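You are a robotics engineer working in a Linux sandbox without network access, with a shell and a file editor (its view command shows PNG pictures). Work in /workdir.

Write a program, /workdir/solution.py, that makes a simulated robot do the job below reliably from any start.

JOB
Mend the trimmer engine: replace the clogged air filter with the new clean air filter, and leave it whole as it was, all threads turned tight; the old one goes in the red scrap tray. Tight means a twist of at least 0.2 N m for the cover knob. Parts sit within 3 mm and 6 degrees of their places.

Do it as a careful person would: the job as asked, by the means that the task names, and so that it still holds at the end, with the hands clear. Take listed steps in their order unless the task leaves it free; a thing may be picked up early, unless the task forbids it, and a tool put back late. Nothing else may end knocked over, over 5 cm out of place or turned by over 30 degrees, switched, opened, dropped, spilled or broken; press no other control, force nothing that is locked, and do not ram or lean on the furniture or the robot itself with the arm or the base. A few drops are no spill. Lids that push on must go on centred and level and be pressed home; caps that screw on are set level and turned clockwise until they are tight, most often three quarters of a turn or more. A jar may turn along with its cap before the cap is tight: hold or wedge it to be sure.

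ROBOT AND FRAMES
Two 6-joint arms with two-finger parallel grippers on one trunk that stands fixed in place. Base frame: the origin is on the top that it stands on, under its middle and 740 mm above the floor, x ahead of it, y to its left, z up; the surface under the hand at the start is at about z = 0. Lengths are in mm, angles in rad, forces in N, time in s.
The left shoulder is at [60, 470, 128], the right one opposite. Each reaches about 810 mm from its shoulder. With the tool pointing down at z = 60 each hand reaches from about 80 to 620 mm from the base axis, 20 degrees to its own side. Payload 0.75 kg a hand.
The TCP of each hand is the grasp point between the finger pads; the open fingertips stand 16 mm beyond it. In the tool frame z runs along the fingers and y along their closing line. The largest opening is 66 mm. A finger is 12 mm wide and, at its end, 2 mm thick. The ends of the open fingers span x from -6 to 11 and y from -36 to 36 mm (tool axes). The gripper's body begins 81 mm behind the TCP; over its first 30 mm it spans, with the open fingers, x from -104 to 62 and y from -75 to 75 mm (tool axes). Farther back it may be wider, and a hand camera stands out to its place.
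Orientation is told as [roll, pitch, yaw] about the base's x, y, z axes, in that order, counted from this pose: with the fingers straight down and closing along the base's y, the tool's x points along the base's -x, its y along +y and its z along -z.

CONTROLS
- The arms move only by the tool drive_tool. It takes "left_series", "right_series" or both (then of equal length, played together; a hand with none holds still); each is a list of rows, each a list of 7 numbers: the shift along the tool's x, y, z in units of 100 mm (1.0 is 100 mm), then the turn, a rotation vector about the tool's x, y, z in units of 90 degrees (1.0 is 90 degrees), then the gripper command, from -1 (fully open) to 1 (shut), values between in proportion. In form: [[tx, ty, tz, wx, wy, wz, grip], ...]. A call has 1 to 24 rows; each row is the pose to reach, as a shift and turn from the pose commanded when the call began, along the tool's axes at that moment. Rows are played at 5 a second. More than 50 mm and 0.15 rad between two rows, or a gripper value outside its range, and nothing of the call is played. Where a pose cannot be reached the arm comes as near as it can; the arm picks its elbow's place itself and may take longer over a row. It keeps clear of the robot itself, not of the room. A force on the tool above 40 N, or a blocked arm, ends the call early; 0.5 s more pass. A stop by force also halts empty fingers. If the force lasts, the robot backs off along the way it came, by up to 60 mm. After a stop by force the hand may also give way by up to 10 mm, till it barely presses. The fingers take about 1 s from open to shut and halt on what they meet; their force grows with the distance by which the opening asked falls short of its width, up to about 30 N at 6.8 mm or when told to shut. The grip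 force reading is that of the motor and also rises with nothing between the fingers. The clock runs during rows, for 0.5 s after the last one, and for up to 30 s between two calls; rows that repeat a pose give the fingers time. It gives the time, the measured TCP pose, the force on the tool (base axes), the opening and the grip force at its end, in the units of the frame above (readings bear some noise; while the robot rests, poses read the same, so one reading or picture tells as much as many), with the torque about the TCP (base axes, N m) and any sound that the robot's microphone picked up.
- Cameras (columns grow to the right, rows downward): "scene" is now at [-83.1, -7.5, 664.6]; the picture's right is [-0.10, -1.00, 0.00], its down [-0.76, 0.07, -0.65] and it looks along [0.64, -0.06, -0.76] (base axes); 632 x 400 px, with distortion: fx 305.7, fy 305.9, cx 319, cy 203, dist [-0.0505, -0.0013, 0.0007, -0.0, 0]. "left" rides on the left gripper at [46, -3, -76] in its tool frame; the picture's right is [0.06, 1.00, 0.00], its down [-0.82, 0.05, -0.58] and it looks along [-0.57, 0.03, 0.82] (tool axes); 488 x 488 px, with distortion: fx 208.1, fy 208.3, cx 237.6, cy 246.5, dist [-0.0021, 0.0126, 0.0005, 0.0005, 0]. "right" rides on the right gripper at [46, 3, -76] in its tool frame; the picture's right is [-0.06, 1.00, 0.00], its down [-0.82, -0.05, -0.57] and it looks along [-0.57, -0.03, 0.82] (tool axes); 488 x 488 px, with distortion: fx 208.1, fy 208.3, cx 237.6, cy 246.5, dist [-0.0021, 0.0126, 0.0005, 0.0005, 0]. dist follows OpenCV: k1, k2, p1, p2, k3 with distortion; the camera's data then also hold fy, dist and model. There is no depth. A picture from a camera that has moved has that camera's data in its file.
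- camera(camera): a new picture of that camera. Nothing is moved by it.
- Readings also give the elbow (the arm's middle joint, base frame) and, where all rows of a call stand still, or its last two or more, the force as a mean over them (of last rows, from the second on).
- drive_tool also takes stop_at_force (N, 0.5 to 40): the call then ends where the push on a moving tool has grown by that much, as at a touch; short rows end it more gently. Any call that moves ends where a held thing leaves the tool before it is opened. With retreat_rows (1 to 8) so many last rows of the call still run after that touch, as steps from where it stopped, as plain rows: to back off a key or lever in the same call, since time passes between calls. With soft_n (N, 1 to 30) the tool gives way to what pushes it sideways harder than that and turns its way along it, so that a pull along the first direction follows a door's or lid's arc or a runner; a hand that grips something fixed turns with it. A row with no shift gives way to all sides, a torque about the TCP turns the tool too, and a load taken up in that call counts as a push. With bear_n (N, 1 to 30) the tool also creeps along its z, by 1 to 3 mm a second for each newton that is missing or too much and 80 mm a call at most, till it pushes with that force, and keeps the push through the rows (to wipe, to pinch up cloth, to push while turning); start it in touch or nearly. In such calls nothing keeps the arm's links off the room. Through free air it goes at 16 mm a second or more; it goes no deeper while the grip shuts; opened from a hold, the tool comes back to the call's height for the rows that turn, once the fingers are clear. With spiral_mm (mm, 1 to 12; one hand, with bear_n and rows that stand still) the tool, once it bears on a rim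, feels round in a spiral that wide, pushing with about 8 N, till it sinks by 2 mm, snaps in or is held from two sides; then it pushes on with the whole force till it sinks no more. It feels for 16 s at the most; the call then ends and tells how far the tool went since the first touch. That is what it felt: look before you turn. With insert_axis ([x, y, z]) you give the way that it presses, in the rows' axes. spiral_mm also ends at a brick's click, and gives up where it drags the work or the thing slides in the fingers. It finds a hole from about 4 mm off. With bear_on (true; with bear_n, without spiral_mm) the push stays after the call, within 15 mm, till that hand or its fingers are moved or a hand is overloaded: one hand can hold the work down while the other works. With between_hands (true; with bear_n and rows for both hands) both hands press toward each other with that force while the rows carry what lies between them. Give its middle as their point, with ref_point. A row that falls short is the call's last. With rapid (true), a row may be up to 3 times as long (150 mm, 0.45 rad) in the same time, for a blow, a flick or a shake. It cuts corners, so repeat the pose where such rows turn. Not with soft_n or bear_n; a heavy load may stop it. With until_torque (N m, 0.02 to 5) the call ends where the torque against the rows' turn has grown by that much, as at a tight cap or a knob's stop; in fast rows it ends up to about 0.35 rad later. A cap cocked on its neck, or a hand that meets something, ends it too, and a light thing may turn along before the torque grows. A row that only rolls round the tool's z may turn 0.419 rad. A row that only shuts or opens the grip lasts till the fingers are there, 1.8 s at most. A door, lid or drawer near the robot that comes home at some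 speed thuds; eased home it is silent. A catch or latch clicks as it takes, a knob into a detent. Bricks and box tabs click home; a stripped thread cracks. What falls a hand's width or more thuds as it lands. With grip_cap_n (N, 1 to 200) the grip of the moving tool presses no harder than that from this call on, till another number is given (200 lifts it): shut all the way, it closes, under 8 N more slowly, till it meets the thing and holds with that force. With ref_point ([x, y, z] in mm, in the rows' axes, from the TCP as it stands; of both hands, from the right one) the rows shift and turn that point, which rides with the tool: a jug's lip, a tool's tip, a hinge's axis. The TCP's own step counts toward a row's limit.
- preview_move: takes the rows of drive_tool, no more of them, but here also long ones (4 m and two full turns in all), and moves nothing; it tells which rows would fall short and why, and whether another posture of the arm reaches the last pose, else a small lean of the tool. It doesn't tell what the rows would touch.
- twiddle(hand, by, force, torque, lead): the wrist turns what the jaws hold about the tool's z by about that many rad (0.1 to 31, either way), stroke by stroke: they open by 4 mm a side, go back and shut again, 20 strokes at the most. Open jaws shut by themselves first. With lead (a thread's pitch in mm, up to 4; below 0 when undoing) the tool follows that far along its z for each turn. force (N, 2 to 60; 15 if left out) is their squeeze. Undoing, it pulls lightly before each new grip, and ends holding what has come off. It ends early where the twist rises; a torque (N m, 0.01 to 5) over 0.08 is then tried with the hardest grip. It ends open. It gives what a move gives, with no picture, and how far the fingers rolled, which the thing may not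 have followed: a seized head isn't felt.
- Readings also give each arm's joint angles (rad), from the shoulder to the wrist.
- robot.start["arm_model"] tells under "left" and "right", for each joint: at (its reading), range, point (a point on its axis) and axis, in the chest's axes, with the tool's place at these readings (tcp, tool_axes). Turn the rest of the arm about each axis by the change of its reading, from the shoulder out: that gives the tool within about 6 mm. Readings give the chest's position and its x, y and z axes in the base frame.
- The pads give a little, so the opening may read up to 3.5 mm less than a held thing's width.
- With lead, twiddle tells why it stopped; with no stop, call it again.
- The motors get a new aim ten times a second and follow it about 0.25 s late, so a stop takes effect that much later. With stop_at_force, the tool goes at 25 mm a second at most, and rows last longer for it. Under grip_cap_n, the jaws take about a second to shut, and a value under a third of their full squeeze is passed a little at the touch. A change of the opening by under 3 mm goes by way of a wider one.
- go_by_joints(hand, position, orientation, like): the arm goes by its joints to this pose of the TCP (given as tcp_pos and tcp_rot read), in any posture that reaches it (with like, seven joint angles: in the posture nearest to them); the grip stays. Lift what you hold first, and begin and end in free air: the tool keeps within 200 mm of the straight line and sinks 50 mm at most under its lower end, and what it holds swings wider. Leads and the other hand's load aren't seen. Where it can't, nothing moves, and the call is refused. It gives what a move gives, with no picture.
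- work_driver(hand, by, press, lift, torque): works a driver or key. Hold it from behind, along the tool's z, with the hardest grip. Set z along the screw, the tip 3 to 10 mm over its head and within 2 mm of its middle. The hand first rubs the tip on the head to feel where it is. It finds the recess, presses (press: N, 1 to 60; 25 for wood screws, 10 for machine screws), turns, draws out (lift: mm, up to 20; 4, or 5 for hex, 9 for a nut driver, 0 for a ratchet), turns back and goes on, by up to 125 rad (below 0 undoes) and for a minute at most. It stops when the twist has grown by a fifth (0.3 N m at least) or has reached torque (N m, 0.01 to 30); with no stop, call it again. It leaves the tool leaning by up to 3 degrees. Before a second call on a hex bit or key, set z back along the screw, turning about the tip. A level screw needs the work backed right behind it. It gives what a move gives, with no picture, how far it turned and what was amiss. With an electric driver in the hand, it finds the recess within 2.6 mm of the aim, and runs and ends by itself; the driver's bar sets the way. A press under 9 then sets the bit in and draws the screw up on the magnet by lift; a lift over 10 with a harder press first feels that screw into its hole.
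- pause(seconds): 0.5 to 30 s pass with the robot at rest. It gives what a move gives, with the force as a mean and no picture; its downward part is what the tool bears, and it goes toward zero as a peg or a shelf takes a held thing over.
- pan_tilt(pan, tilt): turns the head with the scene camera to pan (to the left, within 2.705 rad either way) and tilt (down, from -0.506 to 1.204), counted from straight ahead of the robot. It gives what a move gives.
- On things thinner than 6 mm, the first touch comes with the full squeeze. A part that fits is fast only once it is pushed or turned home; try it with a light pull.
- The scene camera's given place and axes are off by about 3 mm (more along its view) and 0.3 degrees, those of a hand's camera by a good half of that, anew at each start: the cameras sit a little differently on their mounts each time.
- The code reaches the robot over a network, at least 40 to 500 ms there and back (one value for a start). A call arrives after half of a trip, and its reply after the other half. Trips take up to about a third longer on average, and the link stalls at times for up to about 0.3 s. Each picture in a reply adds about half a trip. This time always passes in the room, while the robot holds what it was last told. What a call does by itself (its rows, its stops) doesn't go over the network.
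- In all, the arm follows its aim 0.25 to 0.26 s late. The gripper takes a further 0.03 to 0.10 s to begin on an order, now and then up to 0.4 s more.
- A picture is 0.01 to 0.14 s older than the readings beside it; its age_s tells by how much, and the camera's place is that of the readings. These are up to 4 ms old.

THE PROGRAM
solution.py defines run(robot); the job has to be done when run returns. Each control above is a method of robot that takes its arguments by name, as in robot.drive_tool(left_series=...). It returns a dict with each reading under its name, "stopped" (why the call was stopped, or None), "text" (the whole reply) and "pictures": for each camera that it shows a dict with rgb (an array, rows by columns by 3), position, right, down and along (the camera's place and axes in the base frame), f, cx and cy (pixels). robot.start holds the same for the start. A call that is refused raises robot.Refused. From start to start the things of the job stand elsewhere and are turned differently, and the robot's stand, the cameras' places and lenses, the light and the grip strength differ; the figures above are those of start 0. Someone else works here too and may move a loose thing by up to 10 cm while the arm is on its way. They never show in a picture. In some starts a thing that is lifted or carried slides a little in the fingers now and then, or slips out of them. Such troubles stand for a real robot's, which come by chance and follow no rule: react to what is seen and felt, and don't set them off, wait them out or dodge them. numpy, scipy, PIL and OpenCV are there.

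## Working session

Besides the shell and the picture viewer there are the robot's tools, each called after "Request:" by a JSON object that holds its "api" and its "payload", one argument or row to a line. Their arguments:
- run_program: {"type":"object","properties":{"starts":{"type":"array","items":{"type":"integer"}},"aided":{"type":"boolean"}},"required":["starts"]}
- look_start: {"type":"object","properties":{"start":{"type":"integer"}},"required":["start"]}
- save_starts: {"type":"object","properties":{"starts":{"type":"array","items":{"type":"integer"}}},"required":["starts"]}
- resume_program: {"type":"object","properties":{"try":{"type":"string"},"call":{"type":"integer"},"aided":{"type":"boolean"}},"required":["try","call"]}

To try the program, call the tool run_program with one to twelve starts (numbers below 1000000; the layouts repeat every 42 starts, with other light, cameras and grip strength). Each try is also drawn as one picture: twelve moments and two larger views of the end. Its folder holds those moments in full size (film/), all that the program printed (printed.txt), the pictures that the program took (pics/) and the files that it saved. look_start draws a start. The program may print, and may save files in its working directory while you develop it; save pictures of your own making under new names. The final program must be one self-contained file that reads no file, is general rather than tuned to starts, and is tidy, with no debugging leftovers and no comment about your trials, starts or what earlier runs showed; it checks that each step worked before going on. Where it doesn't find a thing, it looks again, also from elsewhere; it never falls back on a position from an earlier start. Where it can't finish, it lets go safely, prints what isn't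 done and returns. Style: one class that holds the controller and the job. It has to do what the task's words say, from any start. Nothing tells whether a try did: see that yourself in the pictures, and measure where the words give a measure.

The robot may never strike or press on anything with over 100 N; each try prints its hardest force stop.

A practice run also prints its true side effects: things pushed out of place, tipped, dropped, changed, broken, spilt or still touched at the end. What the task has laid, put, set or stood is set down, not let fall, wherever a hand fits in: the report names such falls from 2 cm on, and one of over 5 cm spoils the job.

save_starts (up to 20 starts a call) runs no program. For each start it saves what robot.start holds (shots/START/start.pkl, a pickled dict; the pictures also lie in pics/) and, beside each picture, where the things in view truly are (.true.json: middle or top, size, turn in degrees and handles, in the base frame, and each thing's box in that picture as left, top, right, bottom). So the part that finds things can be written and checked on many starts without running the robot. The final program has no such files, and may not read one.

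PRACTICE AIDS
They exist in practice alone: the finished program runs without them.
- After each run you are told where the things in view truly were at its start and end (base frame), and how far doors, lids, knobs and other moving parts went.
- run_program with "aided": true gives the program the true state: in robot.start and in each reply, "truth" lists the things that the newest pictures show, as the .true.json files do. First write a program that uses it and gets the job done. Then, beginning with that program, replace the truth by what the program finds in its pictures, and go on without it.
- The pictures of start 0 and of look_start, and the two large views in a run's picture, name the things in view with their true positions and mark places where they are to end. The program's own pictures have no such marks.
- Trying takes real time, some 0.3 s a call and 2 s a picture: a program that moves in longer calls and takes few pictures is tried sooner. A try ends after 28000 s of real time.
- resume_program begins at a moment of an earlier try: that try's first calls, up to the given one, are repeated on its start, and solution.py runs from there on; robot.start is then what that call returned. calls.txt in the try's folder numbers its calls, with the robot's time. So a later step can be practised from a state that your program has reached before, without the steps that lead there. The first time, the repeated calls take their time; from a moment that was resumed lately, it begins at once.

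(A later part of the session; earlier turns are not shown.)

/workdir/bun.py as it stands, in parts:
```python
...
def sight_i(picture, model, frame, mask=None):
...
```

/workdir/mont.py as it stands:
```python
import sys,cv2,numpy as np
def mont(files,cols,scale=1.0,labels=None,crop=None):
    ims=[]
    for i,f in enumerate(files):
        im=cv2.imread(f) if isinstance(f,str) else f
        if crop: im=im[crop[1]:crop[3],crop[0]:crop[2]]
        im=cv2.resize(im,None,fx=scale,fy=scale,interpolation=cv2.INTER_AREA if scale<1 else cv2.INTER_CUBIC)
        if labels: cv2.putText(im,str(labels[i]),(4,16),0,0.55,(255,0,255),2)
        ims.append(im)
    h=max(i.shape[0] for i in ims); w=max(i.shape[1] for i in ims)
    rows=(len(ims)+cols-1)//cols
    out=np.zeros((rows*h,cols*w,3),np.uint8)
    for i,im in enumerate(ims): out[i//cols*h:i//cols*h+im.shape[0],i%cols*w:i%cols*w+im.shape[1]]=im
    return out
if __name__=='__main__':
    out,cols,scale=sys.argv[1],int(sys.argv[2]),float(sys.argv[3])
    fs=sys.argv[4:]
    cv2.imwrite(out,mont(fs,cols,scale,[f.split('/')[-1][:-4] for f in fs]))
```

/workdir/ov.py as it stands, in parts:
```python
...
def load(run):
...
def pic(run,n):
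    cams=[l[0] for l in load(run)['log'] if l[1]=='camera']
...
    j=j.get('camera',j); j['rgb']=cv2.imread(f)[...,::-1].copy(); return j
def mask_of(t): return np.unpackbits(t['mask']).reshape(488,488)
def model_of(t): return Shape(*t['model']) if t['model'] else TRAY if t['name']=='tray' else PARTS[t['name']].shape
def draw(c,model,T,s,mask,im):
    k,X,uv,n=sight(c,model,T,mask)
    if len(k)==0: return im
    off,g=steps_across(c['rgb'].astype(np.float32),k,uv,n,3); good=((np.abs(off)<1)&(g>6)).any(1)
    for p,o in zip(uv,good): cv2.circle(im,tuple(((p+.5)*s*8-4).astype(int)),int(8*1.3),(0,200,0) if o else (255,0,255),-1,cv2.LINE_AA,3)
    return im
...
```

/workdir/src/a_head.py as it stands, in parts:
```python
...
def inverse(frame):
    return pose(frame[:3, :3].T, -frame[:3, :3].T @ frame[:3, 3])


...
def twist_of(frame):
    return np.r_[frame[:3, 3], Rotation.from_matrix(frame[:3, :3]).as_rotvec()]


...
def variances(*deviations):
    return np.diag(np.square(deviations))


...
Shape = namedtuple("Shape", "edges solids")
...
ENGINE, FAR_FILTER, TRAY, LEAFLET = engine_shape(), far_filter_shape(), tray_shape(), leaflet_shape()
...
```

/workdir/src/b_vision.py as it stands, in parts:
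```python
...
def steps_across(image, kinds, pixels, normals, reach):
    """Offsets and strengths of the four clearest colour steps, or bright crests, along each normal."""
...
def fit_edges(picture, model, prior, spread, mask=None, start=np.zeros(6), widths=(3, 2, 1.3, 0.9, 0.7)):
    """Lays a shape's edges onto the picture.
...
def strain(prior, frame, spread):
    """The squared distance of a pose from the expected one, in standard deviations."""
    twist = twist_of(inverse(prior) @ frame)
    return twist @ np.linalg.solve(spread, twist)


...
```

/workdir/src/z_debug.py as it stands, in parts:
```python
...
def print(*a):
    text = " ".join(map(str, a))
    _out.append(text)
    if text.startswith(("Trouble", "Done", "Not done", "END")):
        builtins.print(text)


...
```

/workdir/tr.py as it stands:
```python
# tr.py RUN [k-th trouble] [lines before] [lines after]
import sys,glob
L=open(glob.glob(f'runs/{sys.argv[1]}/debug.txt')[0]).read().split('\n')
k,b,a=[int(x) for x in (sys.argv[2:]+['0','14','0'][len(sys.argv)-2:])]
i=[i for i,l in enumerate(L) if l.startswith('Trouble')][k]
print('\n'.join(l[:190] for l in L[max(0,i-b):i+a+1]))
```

```bash
cd /workdir && python3 tr.py 020_start9 0 14 12
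```

```text
    d92 t158 l to [449. 190.  70.] err [ 0.71 -0.77  1.64] [ 0.12  0.11 -0.23] F [1.5, -1.5, -5.5] w 66.0 n 5 
    p93 engine/ sup 0.00 n 0 strain 0 [0. 0. 0.] [0. 0. 0.]
    p93 cover/table sup 0.91 n 142 strain 0 [-0.41  0.17 -0.36] [0.12 0.15 0.02]
      = T cover [451.0, 185.0, 19.0] 0.0 0 est [450.28 188.59  18.83]
STEP put the clogged filter in the red tray at n=93 t=158 cpu=19 wall=247
[plan old] n=93 t=158
   -> ['right', ([0.0, -4.0, 3.0], 90, [0.0, 0.34]), ([198.0, -209.0, 26.0], -21, [0.0, 0.0]), True] 0.1s
[reach_for right old] n=93 t=158
    d94 t162 l to [260. 423. 310.] err [-1.37 -1.92  1.79] [ 0.55 -0.19  0.13] F [1.9, -0.5, -4.4] w 66.0 n 14 
    d96 t168 r to [190.  77. 238.] err [-1.56  1.41 -2.05] [ 0.07 -0.57 -0.11] F [0.6, 1.2, 3.2] w 66.4 n 25 
    p97 engine/ sup 0.56 n 214 strain 11 [-10.72  -3.04  -3.37] [ 3.53  0.72 -3.02]
      = TE [217.0, 38.0] -64.0
    d98 t170 r to [189.  80. 189.] err [ 1.11  0.98 -1.55] [ 0.37 -0.18  0.28] F [1.8, 20.5, 4.8] w 63.1 n 3 
    p99 engine/ sup 0.43 n 140 strain 9 [ 1.67  0.11 -0.13] [0.42 0.11 0.11]
Trouble when trying to put the clogged filter in the red tray: the engine isn't where it was
STEP draw the hands back at n=99 t=170 cpu=20 wall=260
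[draw_back ] n=99 t=170
    d101 t174 r to [187.  69. 248.] err [ 1.82  0.77 -0.49] [ 0.18 -0.28 -0.08] F [-1.4, -16.6, -7.7] w 66.1 n 7 
STEP find the engine and the trays at n=101 t=174 cpu=20 wall=263
[survey ] n=101 t=174
    d103 t180 r to [ 260. -423.  310.] err [ 0.96 -1.25 -4.99] [-0.87 -0.07 -0.02] F [5.8, 2.0, 3.5] w 66.1 n 24 
STEP put the clogged filter in the red tray at n=105 t=181 cpu=22 wall=272
[plan old] n=105 t=181
   -> ['right', ([0.0, -6.0, 3.0], 90, [0.0, 0.48]), ([198.0, -209.0, 26.0], 24, [0.0, 0.0]), True] 0.1s
[reach_for right old] n=105 t=181
    d107 t189 r to [188.  88. 238.] err [-6.8   1.12 -4.79] [ 0.11  0.52 -0.21] F [-0.3, 18.4, 5.6] w 66.1 n 26 
    p108 engine/ sup 0.63 n 161 strain 5 [ 9.48 -2.71 -3.24] [-0.17  0.36 -0.71]
```

```bash
cd /workdir && grep -n -E "stances|tilted|places|STEP|Trouble|\[visit" runs/020_start14/debug.txt | head -30; echo; grep -n -E "stances|tilted|places|STEP|Trouble|\[visit" runs/020_start17/debug.txt | head -50; cat ov.py
```

```text
1:STEP find the engine and the trays at n=0 t=0 cpu=0 wall=0
5:STEP find the clean filter at n=6 t=9 cpu=4 wall=15
7:   places [(0.48, array([322.,  82.]), -0.0), (0.35, array([289., 116.]), -0.0)]
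8:[visit new] n=8 t=12
11:   stances [(np.float64(0.38), 194, np.float64(-0.0)), (np.float64(0.54), 195, np.float64(0.0)), (np.float64(0.87), 38, np.float64(1.6)), (np.float64(0.75), 52, np.float64(1.6)), (np.float64(0.73), 108, np.float64(-1.6)), (np.float64(0.45), 38, np.float64(-1.6)), (np.float64(0.49), 22, np.float64(3.1)), (np.float64(0.55), 36, np.float64(-3.1))]
13:STEP turn the clean filter over at n=10 t=17 cpu=7 wall=29
21:Trouble when trying to turn the clean filter over: the clean filter isn't where it was
22:STEP draw the hands back at n=12 t=22 cpu=8 wall=35
25:STEP find the clean filter at n=14 t=25 cpu=8 wall=38
29:   places [(0.8, array([322.,  96.]), -3.1), (0.73, array([325.,  94.]), 0.0), (0.63, array([321.,  96.]), -0.0), (0.6, array([303., 104.]), -1.6), (0.5, array([314., 101.]), 1.6)]
30:[visit new] n=16 t=28
33:   stances [(np.float64(0.88), 198, np.float64(-0.0)), (np.float64(0.37), 198, np.float64(-0.0)), (np.float64(0.52), 12, np.float64(1.6)), (np.float64(0.82), 20, np.float64(1.6)), (np.float64(0.67), 180, np.float64(-1.5)), (np.float64(0.66), 136, np.float64(-1.6)), (0.0, 0, np.float64(-3.1)), (np.float64(0.62), 30, np.float64(3.1))]
35:STEP undo the knob at n=18 t=31 cpu=13 wall=56
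100:STEP lay the knob aside at n=74 t=133 cpu=21 wall=217
115:STEP lay the cover aside at n=82 t=148 cpu=22 wall=240
152:STEP put the clogged filter in the red tray at n=104 t=179 cpu=26 wall=284
236:STEP fit the clean filter at n=151 t=251 cpu=37 wall=410
297:STEP fit the cover at n=181 t=291 cpu=43 wall=487
364:STEP start the knob on its thread at n=216 t=334 cpu=50 wall=566
415:STEP tighten the knob at n=245 t=381 cpu=57 wall=644
485:STEP check the red tray at n=308 t=494 cpu=64 wall=807
486:[visit old] n=308 t=494
490:   stances [(np.float64(0.85), 174, np.float64(0.0)), (np.float64(0.34), 168, np.float64(0.0)), (np.float64(0.52), 164, np.float64(1.6)), (np.float64(0.68), 105, np.float64(1.6)), (np.float64(0.81), 38, np.float64(-1.6)), (np.float64(0.77), 38, np.float64(-1.6)), (np.float64(0.93), 34, np.float64(3.1)), (np.float64(0.56), 35, np.float64(3.1))]
492:STEP bring the arms to rest at n=311 t=502 cpu=67 wall=815

1:STEP find the engine and the trays at n=0 t=0 cpu=0 wall=0
5:STEP find the clean filter at n=6 t=9 cpu=4 wall=18
7:   places [(0.51, array([369., 157.]), -0.0), (0.47, array([349., 142.]), 0.0)]
8:[visit new] n=8 t=13
11:   stances [(np.float64(0.54), 168, np.float64(-0.0)), (np.float64(0.5), 173, np.float64(0.0)), (np.float64(0.72), 38, np.float64(1.6)), (np.float64(0.55), 170, np.float64(1.6)), (np.float64(0.65), 184, np.float64(-1.6)), (np.float64(0.64), 184, np.float64(-1.6)), (np.float64(0.83), 38, np.float64(3.1)), (np.float64(0.68), 38, np.float64(3.1))]
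13:STEP turn the clean filter over at n=10 t=18 cpu=8 wall=34
21:Trouble when trying to turn the clean filter over: the clean filter isn't where it was
22:STEP draw the hands back at n=12 t=24 cpu=10 wall=42
25:STEP find the clean filter at n=14 t=26 cpu=10 wall=44
28:   places [(0.44, array([135.,  88.]), -0.0), (0.42, array([338.,  44.]), 0.0)]
29:[visit new] n=17 t=30
32:   stances [(np.float64(0.18), 169, np.float64(0.0)), (np.float64(0.19), 179, np.float64(0.0)), (np.float64(0.27), 38, np.float64(1.6)), (np.float64(0.41), 40, np.float64(1.6)), (np.float64(0.28), 38, np.float64(-1.6)), (np.float64(0.34), 164, np.float64(-1.6)), (np.float64(0.44), 38, np.float64(3.1)), (np.float64(0.45), 38, np.float64(-3.1))]
33:   tilted [np.float64(0.52), np.float64(0.5), np.float64(0.63), np.float64(0.51), np.float64(0.45), np.float64(0.52)]
34:[visit new] n=19 t=36
37:   stances [(np.float64(0.47), 194, np.float64(0.0)), (np.float64(0.48), 194, np.float64(-0.0)), (np.float64(0.62), 12, np.float64(1.6)), (np.float64(0.83), 40, np.float64(1.6)), (np.float64(0.69), 174, np.float64(-1.6)), (np.float64(0.48), 137, np.float64(-1.6)), (np.float64(0.6), 31, np.float64(3.1)), (np.float64(0.65), 34, np.float64(-3.1))]
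39:STEP turn the clean filter over at n=21 t=42 cpu=17 wall=70
47:Trouble when trying to turn the clean filter over: the clean filter isn't where it was
48:STEP draw the hands back at n=24 t=52 cpu=19 wall=82
51:STEP find the clean filter at n=26 t=56 cpu=19 wall=84
55:   places [(0.64, array([343.,  75.]), -3.1), (0.63, array([360.,  65.]), 1.6), (0.61, array([331.,  77.]), -1.6), (0.57, array([346.,  73.]), 0.0), (0.55, array([304.,  88.]), -1.6)]
56:[visit new] n=29 t=63
59:   stances [(np.float64(0.43), 166, np.float64(0.0)), (np.float64(0.51), 186, np.float64(0.0)), (np.float64(0.9), 38, np.float64(1.6)), (np.float64(0.71), 109, np.float64(1.6)), (np.float64(0.88), 38, np.float64(-1.6)), (np.float64(0.82), 100, np.float64(-1.6)), (np.float64(0.89), 34, np.float64(-3.1)), (np.float64(0.56), 30, np.float64(-3.1))]
61:STEP turn the clean filter over at n=31 t=66 cpu=24 wall=100
69:Trouble when trying to turn the clean filter over: the clean filter isn't where it was
70:STEP draw the hands back at n=33 t=71 cpu=24 wall=105
73:STEP find the clean filter at n=35 t=74 cpu=24 wall=108
77:   places [(0.72, array([341.,  78.]), 3.1), (0.7, array([334.,  81.]), -1.6), (0.68, array([347.,  74.]), -0.0), (0.65, array([353.,  70.]), 1.6), (0.61, array([346.,  75.]), 0.0)]
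78:[visit new] n=37 t=76
81:   stances [(np.float64(0.87), 164, np.float64(0.0)), (np.float64(0.49), 168, np.float64(0.0)), (np.float64(0.81), 38, np.float64(1.6)), (np.float64(0.78), 16, np.float64(1.6)), (np.float64(0.7), 98, np.float64(-1.6)), (np.float64(0.66), 50, np.float64(-1.6)), (np.float64(0.87), 34, np.float64(-3.1)), (np.float64(0.56), 30, np.float64(-3.1))]
83:STEP undo the knob at n=39 t=79 cpu=29 wall=121
149:STEP lay the knob aside at n=95 t=180 cpu=38 wall=264
164:STEP lay the cover aside at n=103 t=195 cpu=39 wall=289
193:STEP put the clogged filter in the red tray at n=119 t=222 cpu=43 wall=335
275:STEP fit the clean filter at n=164 t=292 cpu=52 wall=455
394:Trouble when trying to fit the clean filter: the clean filter isn't seated
395:STEP draw the hands back at n=224 t=363 cpu=67 wall=586
398:STEP fit the clean filter at n=226 t=367 cpu=67 wall=590
446:STEP fit the cover at n=252 t=401 cpu=71 wall=642
520:STEP start the knob on its thread at n=286 t=444 cpu=78 wall=708
580:STEP tighten the knob at n=319 t=498 cpu=86 wall=786
647:STEP check the red tray at n=380 t=609 cpu=93 wall=938
648:[visit old] n=380 t=609
652:   stances [(np.float64(0.92), 164, np.float64(0.0)), (np.float64(0.43), 176, np.float64(-0.0)), (np.float64(0.43), 166, np.float64(1.6)), (np.float64(0.62), 138, np.float64(1.6)), (np.float64(0.93), 38, np.float64(-1.6)), (np.float64(0.63), 38, np.float64(-1.6)), (np.float64(0.71), 39, np.float64(3.1)), (0.0, 0, np.float64(3.1))]
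654:STEP bring the arms to rest at n=383 t=617 cpu=96 wall=948
# ov.py RUN n[:crop] ... : overlays of traces
import sys,pickle,json,glob
exec(''.join(open(f'/workdir/src/{n}.py').read() for n in('a_head','b_vision','c_arm')))
from mont import mont
np.set_printoptions(precision=2,suppress=True,linewidth=200)
import functools
@functools.lru_cache(8)
def load(run):
    return pickle.load(open(glob.glob(f'/workdir/runs/{run}/log.pkl')[0],'rb'))
def pic(run,n):
    cams=[l[0] for l in load(run)['log'] if l[1]=='camera']
    f=sorted([f for f in glob.glob(f'/workdir/runs/{run}/pics/*.png') if '/000_' not in f],key=lambda f:int(f.split('/')[-1].split('_')[0]))[cams.index(n)]; j=json.load(open(f[:-4]+'.json'))
    j=j.get('camera',j); j['rgb']=cv2.imread(f)[...,::-1].copy(); return j
def mask_of(t): return np.unpackbits(t['mask']).reshape(488,488)
def model_of(t): return Shape(*t['model']) if t['model'] else TRAY if t['name']=='tray' else PARTS[t['name']].shape
def draw(c,model,T,s,mask,im):
    k,X,uv,n=sight(c,model,T,mask)
    if len(k)==0: return im
    off,g=steps_across(c['rgb'].astype(np.float32),k,uv,n,3); good=((np.abs(off)<1)&(g>6)).any(1)
    for p,o in zip(uv,good): cv2.circle(im,tuple(((p+.5)*s*8-4).astype(int)),int(8*1.3),(0,200,0) if o else (255,0,255),-1,cv2.LINE_AA,3)
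    return im
def overlay(run,L,n,s=1.0,crop=None):
    c=pic(run,n); im=cv2.resize(c['rgb'][...,::-1],None,fx=s,fy=s,interpolation=cv2.INTER_CUBIC)
    for t in L['traces']:
        if t['n']==n: draw(c,model_of(t),t['fit'][0],s,mask_of(t),im)
    if crop: im=im[int(crop[1]*s):int(crop[3]*s),int(crop[0]*s):int(crop[2]*s)]
    return im
if __name__=='__main__':
    run,s,cols=sys.argv[1],float(sys.argv[2]),int(sys.argv[3]); L=load(run); a=sys.argv[4:]; crop=None
    if ',' in a[0]: crop=list(map(int,a.pop(0).split(',')))
    cv2.imwrite('/workdir/v/a.png',mont([overlay(run,L,int(n),s,crop) for n in a],cols,1,a))
```

```bash
cd /workdir && rm -f v/a.png && python3 ov.py 020_start9 1.0 3 97 99 108 && grep -n -E "^    p[0-9]+ engine" runs/020_start9/debug.txt | tail -14 | cut -c1-120
```

```text
133:    p99 engine/ sup 0.43 n 140 strain 9 [ 1.67  0.11 -0.13] [0.42 0.11 0.11]
146:    p108 engine/ sup 0.63 n 161 strain 5 [ 9.48 -2.71 -3.24] [-0.17  0.36 -0.71]
149:    p110 engine/ sup 0.53 n 125 strain 10 [1.19 1.37 0.08] [ 0.24  0.23 -0.07]
152:    p112 engine/ sup 0.65 n 128 strain 10 [0.41 0.89 0.12] [ 0.16  0.22 -0.4 ]
156:    p115 engine/ sup 0.39 n 99 strain 3 [ 0.47  0.51 -0.26] [-0.06 -0.05  0.11]
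169:    p124 engine/ sup 0.61 n 170 strain 2 [ 7.95 -2.55 -1.38] [-0.06 -0.2   1.93]
172:    p126 engine/ sup 0.53 n 122 strain 13 [1.16 1.92 1.14] [-0.04  0.04 -0.25]
175:    p128 engine/ sup 0.64 n 123 strain 10 [0.49 1.13 0.32] [-0.    0.05 -0.41]
178:    p130 engine/ sup 0.65 n 125 strain 9 [ 0.61  0.87 -0.08] [ 0.21  0.1  -0.25]
182:    p133 engine/ sup 0.39 n 100 strain 7 [0.75 0.77 0.17] [ 0.07 -0.    0.1 ]
195:    p142 engine/ sup 0.63 n 167 strain 2 [ 5.9  -2.78 -0.68] [ 0.13 -0.12  2.51]
198:    p144 engine/ sup 0.46 n 121 strain 4 [0.04 1.04 0.16] [ 0.25 -0.09  0.06]
211:    p153 engine/ sup 0.64 n 168 strain 2 [ 5.44 -2.87 -0.13] [ 0.2  -0.06  2.65]
214:    p155 engine/ sup 0.44 n 121 strain 3 [-0.04  0.97  0.09] [0.2  0.09 0.01]
```

View /workdir/v/a.png

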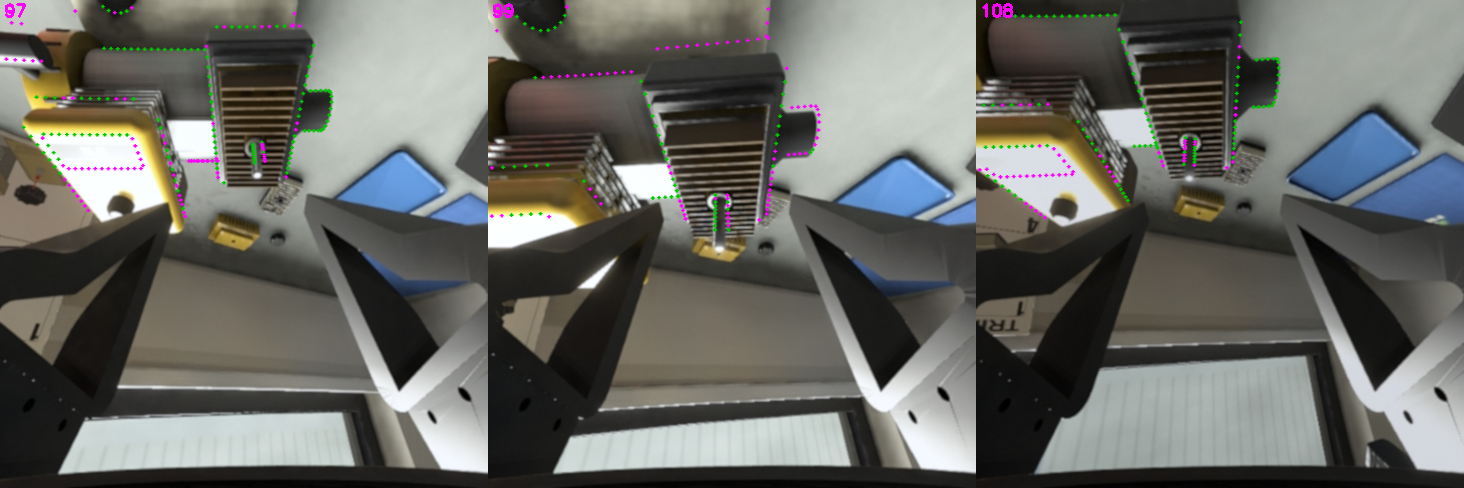

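```bash
cd /workdir && rm -f v/a.png && python3 ov.py 020_start9 2.0 2 0,0,380,280 99 115 133 144
```

```text
(no output)
```

View /workdir/v/a.png

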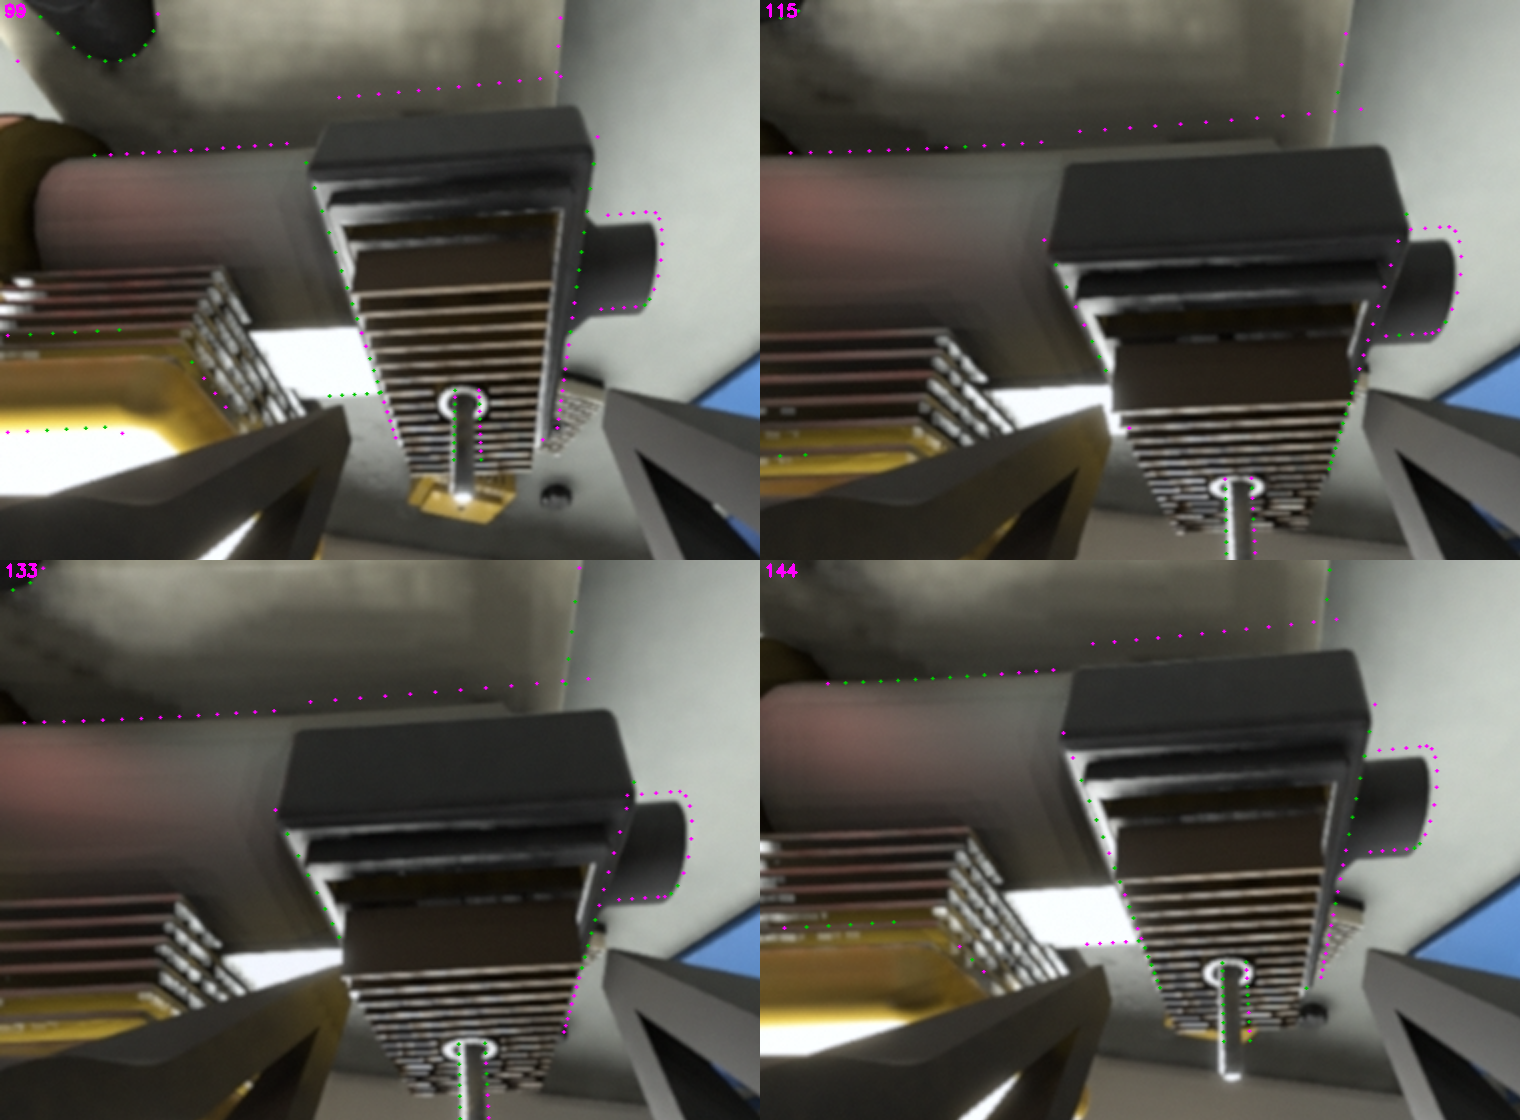

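```bash
cd /workdir && cat > em.py <<'EOF'
# gather engine views
from ov import *
import os
V=[]
rng=np.random.default_rng(0)
for run in sorted(os.listdir('runs')):
    if run[:3] not in('019','020'): continue
    L=load(run)
    ts=[t for t in L['traces'] if t['name']=='engine' and t['fit'][1]>0.38 and t['fit'][2]>60]
    # thin out near-duplicate views
    keep=[]
    for t in ts:
        eye=inverse(t['fit'][0])
        if all(np.linalg.norm(twist_of(inverse(e)@eye)*(1,1,1,100,100,100))>25 or len(m[0])!=len(t['model'][0]) for e,m in keep):
            keep.append((eye,t['model'])); V.append((run,t))
    print(run,len(ts),len(keep),end='; ')
pickle.dump(V,open('EV.pkl','wb')); print(len(V))
EOF
python3 em.py; cat bun.py | head -60
```

```text
019_start0 53 15; 019_start14 56 16; 019_start15 52 18; 019_start2 33 12; 019_start27 51 17; 019_start28 56 16; 019_start31 54 15; 019_start35 107 12; 019_start36 39 18; 019_start40 25 10; 019_start6 56 16; 019_start9 34 13; 020_start12 53 19; 020_start13 69 12; 020_start14 56 14; 020_start17 63 22; 020_start2 53 14; 020_start22 62 17; 020_start25 48 12; 020_start33 59 15; 020_start36 73 21; 020_start4 57 13; 020_start40 57 17; 020_start9 29 11; 365
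from ov import *
def sight_i(picture, model, frame, mask=None):
    e=model.edges.copy(); kinds=e[:,10].copy()
    e[:,10]=kinds  # index trick below
    eye = inverse(frame)[:3, 3]
    points, tangent, shows = outline(model.edges, eye)
    seen = carry(frame, points); pixels = project(picture, seen)
    height, width = picture["rgb"].shape[:2]
    index = np.flatnonzero(shows & (seen[:, 2] > 20) & (pixels > 3).all(1) & (pixels < (width - 4, height - 4)).all(1))
    if mask is not None: index = index[mask[pixels[index, 1].astype(int), pixels[index, 0].astype(int)] == 0]
    index = index[~hidden(points[index], eye, model.solids)]
    along = project(picture, carry(frame, points[index] + 0.5 * tangent[index])) - pixels[index]
    length = np.linalg.norm(along, axis=1, keepdims=True) + 1e-9
    keep = length[:, 0] * seen[index, 2] > 0.12 * picture["f"]; index = index[keep]
    return index, points[index], pixels[index], (along[:, ::-1] * (-1, 1) / length)[keep]
def bundle(V,build,par,prior,sigs=(1.5,1.3,1.3,.9,.9,.9,.7,.7,.7,.7,.7,.7)):
    keys=list(par); P0=dict(par); par=dict(par); pr=np.array([prior.get(k,prior.get(k.split('_')[0],2)) for k in keys])
    for sg in sigs:
        S=np.diag(1/pr**2); b=-S@np.array([par[k]-P0[k] for k in keys]); keep=[]; Ms={}
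        for c in V:
            if c['state'] not in Ms: Ms[c['state']]=[build(par,c['state'])]+[build({**par,k:par[k]+.002},c['state']) if '_' not in k or k.endswith('_'+c['state']) else None for k in keys]
            sh=Ms[c['state']][0]; T=c['T']; eye=inverse(T)[:3,3]
            i,X,uv,n=sight_i(c,sh,T,c['mask']); off,g=steps_across(c['rgb'].astype(np.float32),sh.edges[i,10],uv,n,int(2*sg+2))
            J=np.sum(pixel_slopes(c,T,X)*n,2).T
            Jp=np.stack([np.sum((project(c,carry(T,outline(m.edges[i],eye)[0]))-uv)*n,1)/.002 if m is not None and len(m.edges)==len(sh.edges) else np.zeros(len(i)) for m in Ms[c['state']][1:]],1)
            w0=g**2/(g**2+10**2); w=w0*np.exp(-off**2/(2*sg*sg)); w/=w.sum(1,keepdims=True)+.15; ws=w.sum(1)[:,None]; r=(w*off).sum(1)
            A=J.T@(J*ws)+np.diag([.01]*3+[400]*3); jr=J.T@r
            Bm=J.T@(Jp*ws); Ai=np.linalg.inv(A)
            S=S+Jp.T@(Jp*ws)-Bm.T@Ai@Bm; b=b+Jp.T@r-Bm.T@Ai@jr; keep.append((Ai,Bm,jr)); c['s']=(w0*np.exp(-off**2/2)).max(1).mean()
        d=np.linalg.solve(S,b)*1.2
        for k,x in zip(keys,d): par[k]+=x
        for c,(Ai,Bm,jr) in zip(V,keep): c['T']=c['T']@nudge(Ai@(jr*1.2-Bm@d))
    sd=np.sqrt(np.diag(np.linalg.inv(S)))
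    print(' '.join(f'{k}={par[k]:.2f}({s:.2f})' for k,s in zip(keys,sd))); print('support',np.mean([c['s'] for c in V]).round(3),np.sort([c['s'] for c in V])[:8].round(2))
    return {k:float(v) for k,v in par.items()}
def view(run,n,name='engine',state=''):
    t=[t for t in load(run)['traces'] if t['n']==n and t['name']==name][-1]
    c=pic(run,n); c.update(T=t['fit'][0],mask=mask_of(t),state=state,tag=f'{run}:{n}'); return c
```

```bash
cd /workdir && cat > em2.py <<'EOF'
from bun import *
EV=pickle.load(open('EV.pkl','rb'))
V=[]
for run,t in EV:
    c=pic(run,t['n']); c.update(T=t['fit'][0],mask=mask_of(t),tag=f"{run}:{t['n']}",rest=Shape(t['model'][0][len(ENGINE.edges):],t['model'][1][len(ENGINE.solids):]),s0=t['fit'][1]); V.append(c)
pickle.dump([{**c,'mask':np.packbits(c['mask']),'rest':tuple(c['rest'])} for c in V],open('EV2.pkl','wb'))
hit=np.zeros(len(ENGINE.edges)); cnt=hit.copy(); offs=[[] for _ in hit]
for c in V:
    m=Shape(ENGINE.edges,np.vstack([ENGINE.solids,c['rest'].solids]))
    i,X,uv,n=sight_i(c,m,c['T'],c['mask'])
    if not len(i): continue
    off,g=steps_across(c['rgb'].astype(np.float32),m.edges[i,10],uv,n,4)
    hit[i]+=(g**2/(g**2+100)*np.exp(-off**2/2)).max(1); cnt[i]+=1
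# groups: consecutive with same normals
E=ENGINE.edges; k=0
while k<len(E):
    j=k+1
    while j<len(E) and np.abs(E[j,3:6]-E[k,3:6]).max()<.01 and E[j,9]==E[k,9] and np.linalg.norm(E[j,:3]-E[j-1,:3])<10 and (np.abs(E[j,6:9]-E[k,6:9]).max()<.01 or np.abs(E[j,6:9]-E[j-1,6:9]).max()<.4): j+=1
    if cnt[k:j].sum()>150: print(k,j-k,(E[k,:3]+(0,0,138)).round(),(E[j-1,:3]+(0,0,138)).round(),E[k,3:9].round().astype(int),E[k,9],int(cnt[k:j].sum()),(hit[k:j].sum()/cnt[k:j].sum()).round(2))
    k=j
EOF
python3 em2.py; ls -la EV2.pkl
```

```text
0 5 [ 71.   2. 184.] [ 71. -14. 184.] [ 0  0  1 -1  0  0] 0.0 1035 0.85
5 12 [ 73. -16. 184.] [116. -16. 184.] [ 0  0  1  0 -1  0] 0.0 1836 0.94
17 5 [118. -14. 184.] [118.   2. 184.] [0 0 1 1 0 0] 0.0 505 0.9
22 12 [116.   4. 184.] [ 73.   4. 184.] [0 0 1 0 1 0] 0.0 1828 0.93
34 24 [120. -69.  60.] [120. -72.  57.] [ 0 -1  1  1  0  0] 0.0 2132 0.83
58 24 [120. -62.  48.] [120. -59.  52.] [ 0  1 -1  1  0  0] 0.0 1887 0.72
82 3 [102. -62.  51.] [102. -69.  57.] [-1  0  0  0 -1 -1] 17.4 547 0.75
91 3 [102. -62.  51.] [102. -69.  57.] [1 0 0 0 1 1] 17.4 428 0.89
94 12 [ 69. -20. 172.] [118. -20. 172.] [ 0 -1  0  0  0 -1] 8.2 1167 0.79
106 12 [ 69. -20. 175.] [118. -20. 175.] [ 0 -1  0  0  0  1] 8.2 881 0.83
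130 12 [ 69.  60. 175.] [118.  60. 175.] [0 1 0 0 0 1] 8.2 580 0.93
142 18 [ 66. -18. 172.] [ 66.  58. 172.] [ 0  0 -1 -1  0  0] 8.2 3428 0.43
196 18 [121. -18. 175.] [121.  58. 175.] [0 0 1 1 0 0] 8.2 1060 0.89
214 22 [-33. -63.   0.] [137. -63.   0.] [ 0 -1  0  0  0 -1] 0.0 468 0.61
258 22 [-33.  74.   0.] [137.  74.   0.] [ 0  1  0  0  0 -1] 0.0 167 0.7
302 17 [-37. -59.   0.] [-37.  70.   0.] [ 0  0 -1 -1  0  0] 0.0 276 0.86
319 17 [142. -59.   0.] [142.  70.   0.] [ 0  0 -1  1  0  0] 0.0 169 0.6
370 24 [-16. -51.  24.] [124. -51.  24.] [ 0 -1  0  0  0 -1] 16.2 284 0.93
394 24 [-16. -51.  40.] [124. -51.  40.] [ 0 -1  0  0  0  1] 16.2 3380 0.9
418 24 [-16.  63.  24.] [124.  63.  24.] [ 0  1  0  0  0 -1] 16.2 197 0.84
442 24 [-16.  63.  40.] [124.  63.  40.] [0 1 0 0 0 1] 16.2 2604 0.93
466 19 [-19. -48.  24.] [-19.  60.  24.] [ 0  0 -1 -1  0  0] 16.2 237 0.92
504 19 [-19. -48.  40.] [-19.  60.  40.] [ 0  0  1 -1  0  0] 16.2 495 0.73
523 19 [127. -48.  40.] [127.  60.  40.] [0 0 1 1 0 0] 16.2 175 0.72
542 12 [-25. -45. 115.] [ 25. -45. 115.] [ 0 -1  0  0  0 -1] 3.1 922 0.84
554 12 [-25. -45. 135.] [ 25. -45. 135.] [ 0 -1  0  0  0  1] 3.1 711 0.89
566 12 [-25.  45. 115.] [ 25.  45. 115.] [ 0  1  0  0  0 -1] 3.1 273 0.82
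578 12 [-25.  45. 135.] [ 25.  45. 135.] [0 1 0 0 0 1] 3.1 649 0.74
590 20 [-28. -43. 115.] [-28.  43. 115.] [ 0  0 -1 -1  0  0] 3.1 261 0.65
610 20 [ 28. -43. 115.] [ 28.  43. 115.] [ 0  0 -1  1  0  0] 3.1 652 0.74
630 20 [-28. -43. 135.] [-28.  43. 135.] [ 0  0  1 -1  0  0] 3.1 1318 0.76
650 20 [ 28. -43. 135.] [ 28.  43. 135.] [0 0 1 1 0 0] 3.1 1485 0.77
670 8 [128. -42. 135.] [162. -42. 135.] [ 0 -1  0  0  0 -1] 6.9 181 0.83
678 8 [128. -42. 135.] [162. -42. 135.] [ 0 -1  0  0  0  1] 6.9 386 0.93
694 8 [128. -42. 135.] [162. -42. 135.] [0 1 0 0 0 1] 6.9 378 0.73
702 19 [22.  6. 92.] [112.   6.  92.] [ 0 -1  0  0  0 -1] 40.0 2056 0.65
721 19 [22.  6. 92.] [112.   6.  92.] [ 0 -1  0  0  0  1] 40.0 936 0.71
740 19 [22.  6. 92.] [112.   6.  92.] [ 0  1  0  0  0 -1] 40.0 276 0.52
759 19 [22.  6. 92.] [112.   6.  92.] [0 1 0 0 0 1] 40.0 1117 0.74
778 4 [-62.   6.  92.] [-50.   6.  92.] [ 0 -1  0  0  0 -1] 14.8 407 0.92
782 4 [-62.   6.  92.] [-50.   6.  92.] [ 0 -1  0  0  0  1] 14.8 244 0.93
786 4 [-62.   6.  92.] [-50.   6.  92.] [ 0  1  0  0  0 -1] 14.8 231 0.89
790 4 [-62.   6.  92.] [-50.   6.  92.] [0 1 0 0 0 1] 14.8 391 0.79
794 20 [-64.  20.  89.] [-64.  20.  94.] [-1  0  0  0  1  0] 0.0 2121 0.88
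814 10 [  0.   0. 161.] [  0.   0. 185.] [-1  0  0  0 -1  0] 3.1 631 0.65
824 10 [  0.   0. 161.] [  0.   0. 185.] [-1  0  0  0  1  0] 3.1 160 0.58
834 10 [  0.   0. 161.] [  0.   0. 185.] [ 1  0  0  0 -1  0] 3.1 434 0.7
844 10 [  0.   0. 161.] [  0.   0. 185.] [1 0 0 0 1 0] 3.1 356 0.74
-rw-r--r-- 1 agent agent 277908186 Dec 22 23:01 EV2.pkl
```

```bash
cd /workdir && cat > t6.py <<'EOF'
from ov import *
run='020_start9'; L=load(run)
ims=[]
for n in (97,99,108,115,124,142):
    t=[t for t in L['traces'] if t['n']==n and t['name']=='engine'][0]
    c=pic(run,n); m=model_of(t); mask=mask_of(t)
    best=None
    rng=np.random.default_rng(1)
    for k in range(60):
        f=fit_edges(c,m,t['fit'][0],variances(10,10,10,.1,.1,.1),mask,rng.normal(size=6)*(2,2,3,.03,.03,.02))
        if best is None or f.support>best.support: best=f
    tw=twist_of(inverse(t['prior'])@best.frame)
    print(n,round(t['fit'][1],2),'->',round(best.support,2),best.count,tw[:3],np.degrees(tw[3:]),'strain',round(strain(t['prior'],best.frame,t['spread'])),'sd',np.sqrt(np.diag(t['spread']))*(1,1,1,57,57,57))
    ims.append(draw(c,m,best.frame,1.0,mask,c['rgb'][...,::-1].copy())[:300])
cv2.imwrite('v/a.png',mont(ims,3,1,list('abcdef')))
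EOF
rm -f v/a.png; python3 t6.py
```

```text
97 0.56 -> 0.61 209 [-10.07  -0.71  -3.02] [ 0.69  1.7  -2.54] strain 2 sd [18.03 18.73 14.21  3.32  3.3   4.02]
99 0.43 -> 0.64 139 [ 2.61  2.31 -0.64] [ 0.76  0.79 -0.65] strain 65 sd [0.91 0.87 0.97 0.25 0.3  0.24]
108 0.63 -> 0.64 161 [ 9.55 -2.63 -3.25] [-0.26  0.65 -0.63] strain 8 sd [7.12 7.27 3.47 0.35 0.54 3.35]
115 0.39 -> 0.76 106 [0.64 5.55 0.16] [-2.95  0.07 -0.89] strain 415 sd [0.52 0.53 0.59 0.18 0.19 0.18]
124 0.61 -> 0.64 166 [ 7.94 -3.11 -1.05] [ 0.36 -0.36  1.95] strain 6 sd [7.21 7.39 3.28 0.3  0.4  3.22]
142 0.63 -> 0.64 168 [ 5.87 -3.03 -0.61] [ 0.37 -0.28  2.52] strain 6 sd [7.24 7.44 3.27 0.3  0.4  3.19]
```

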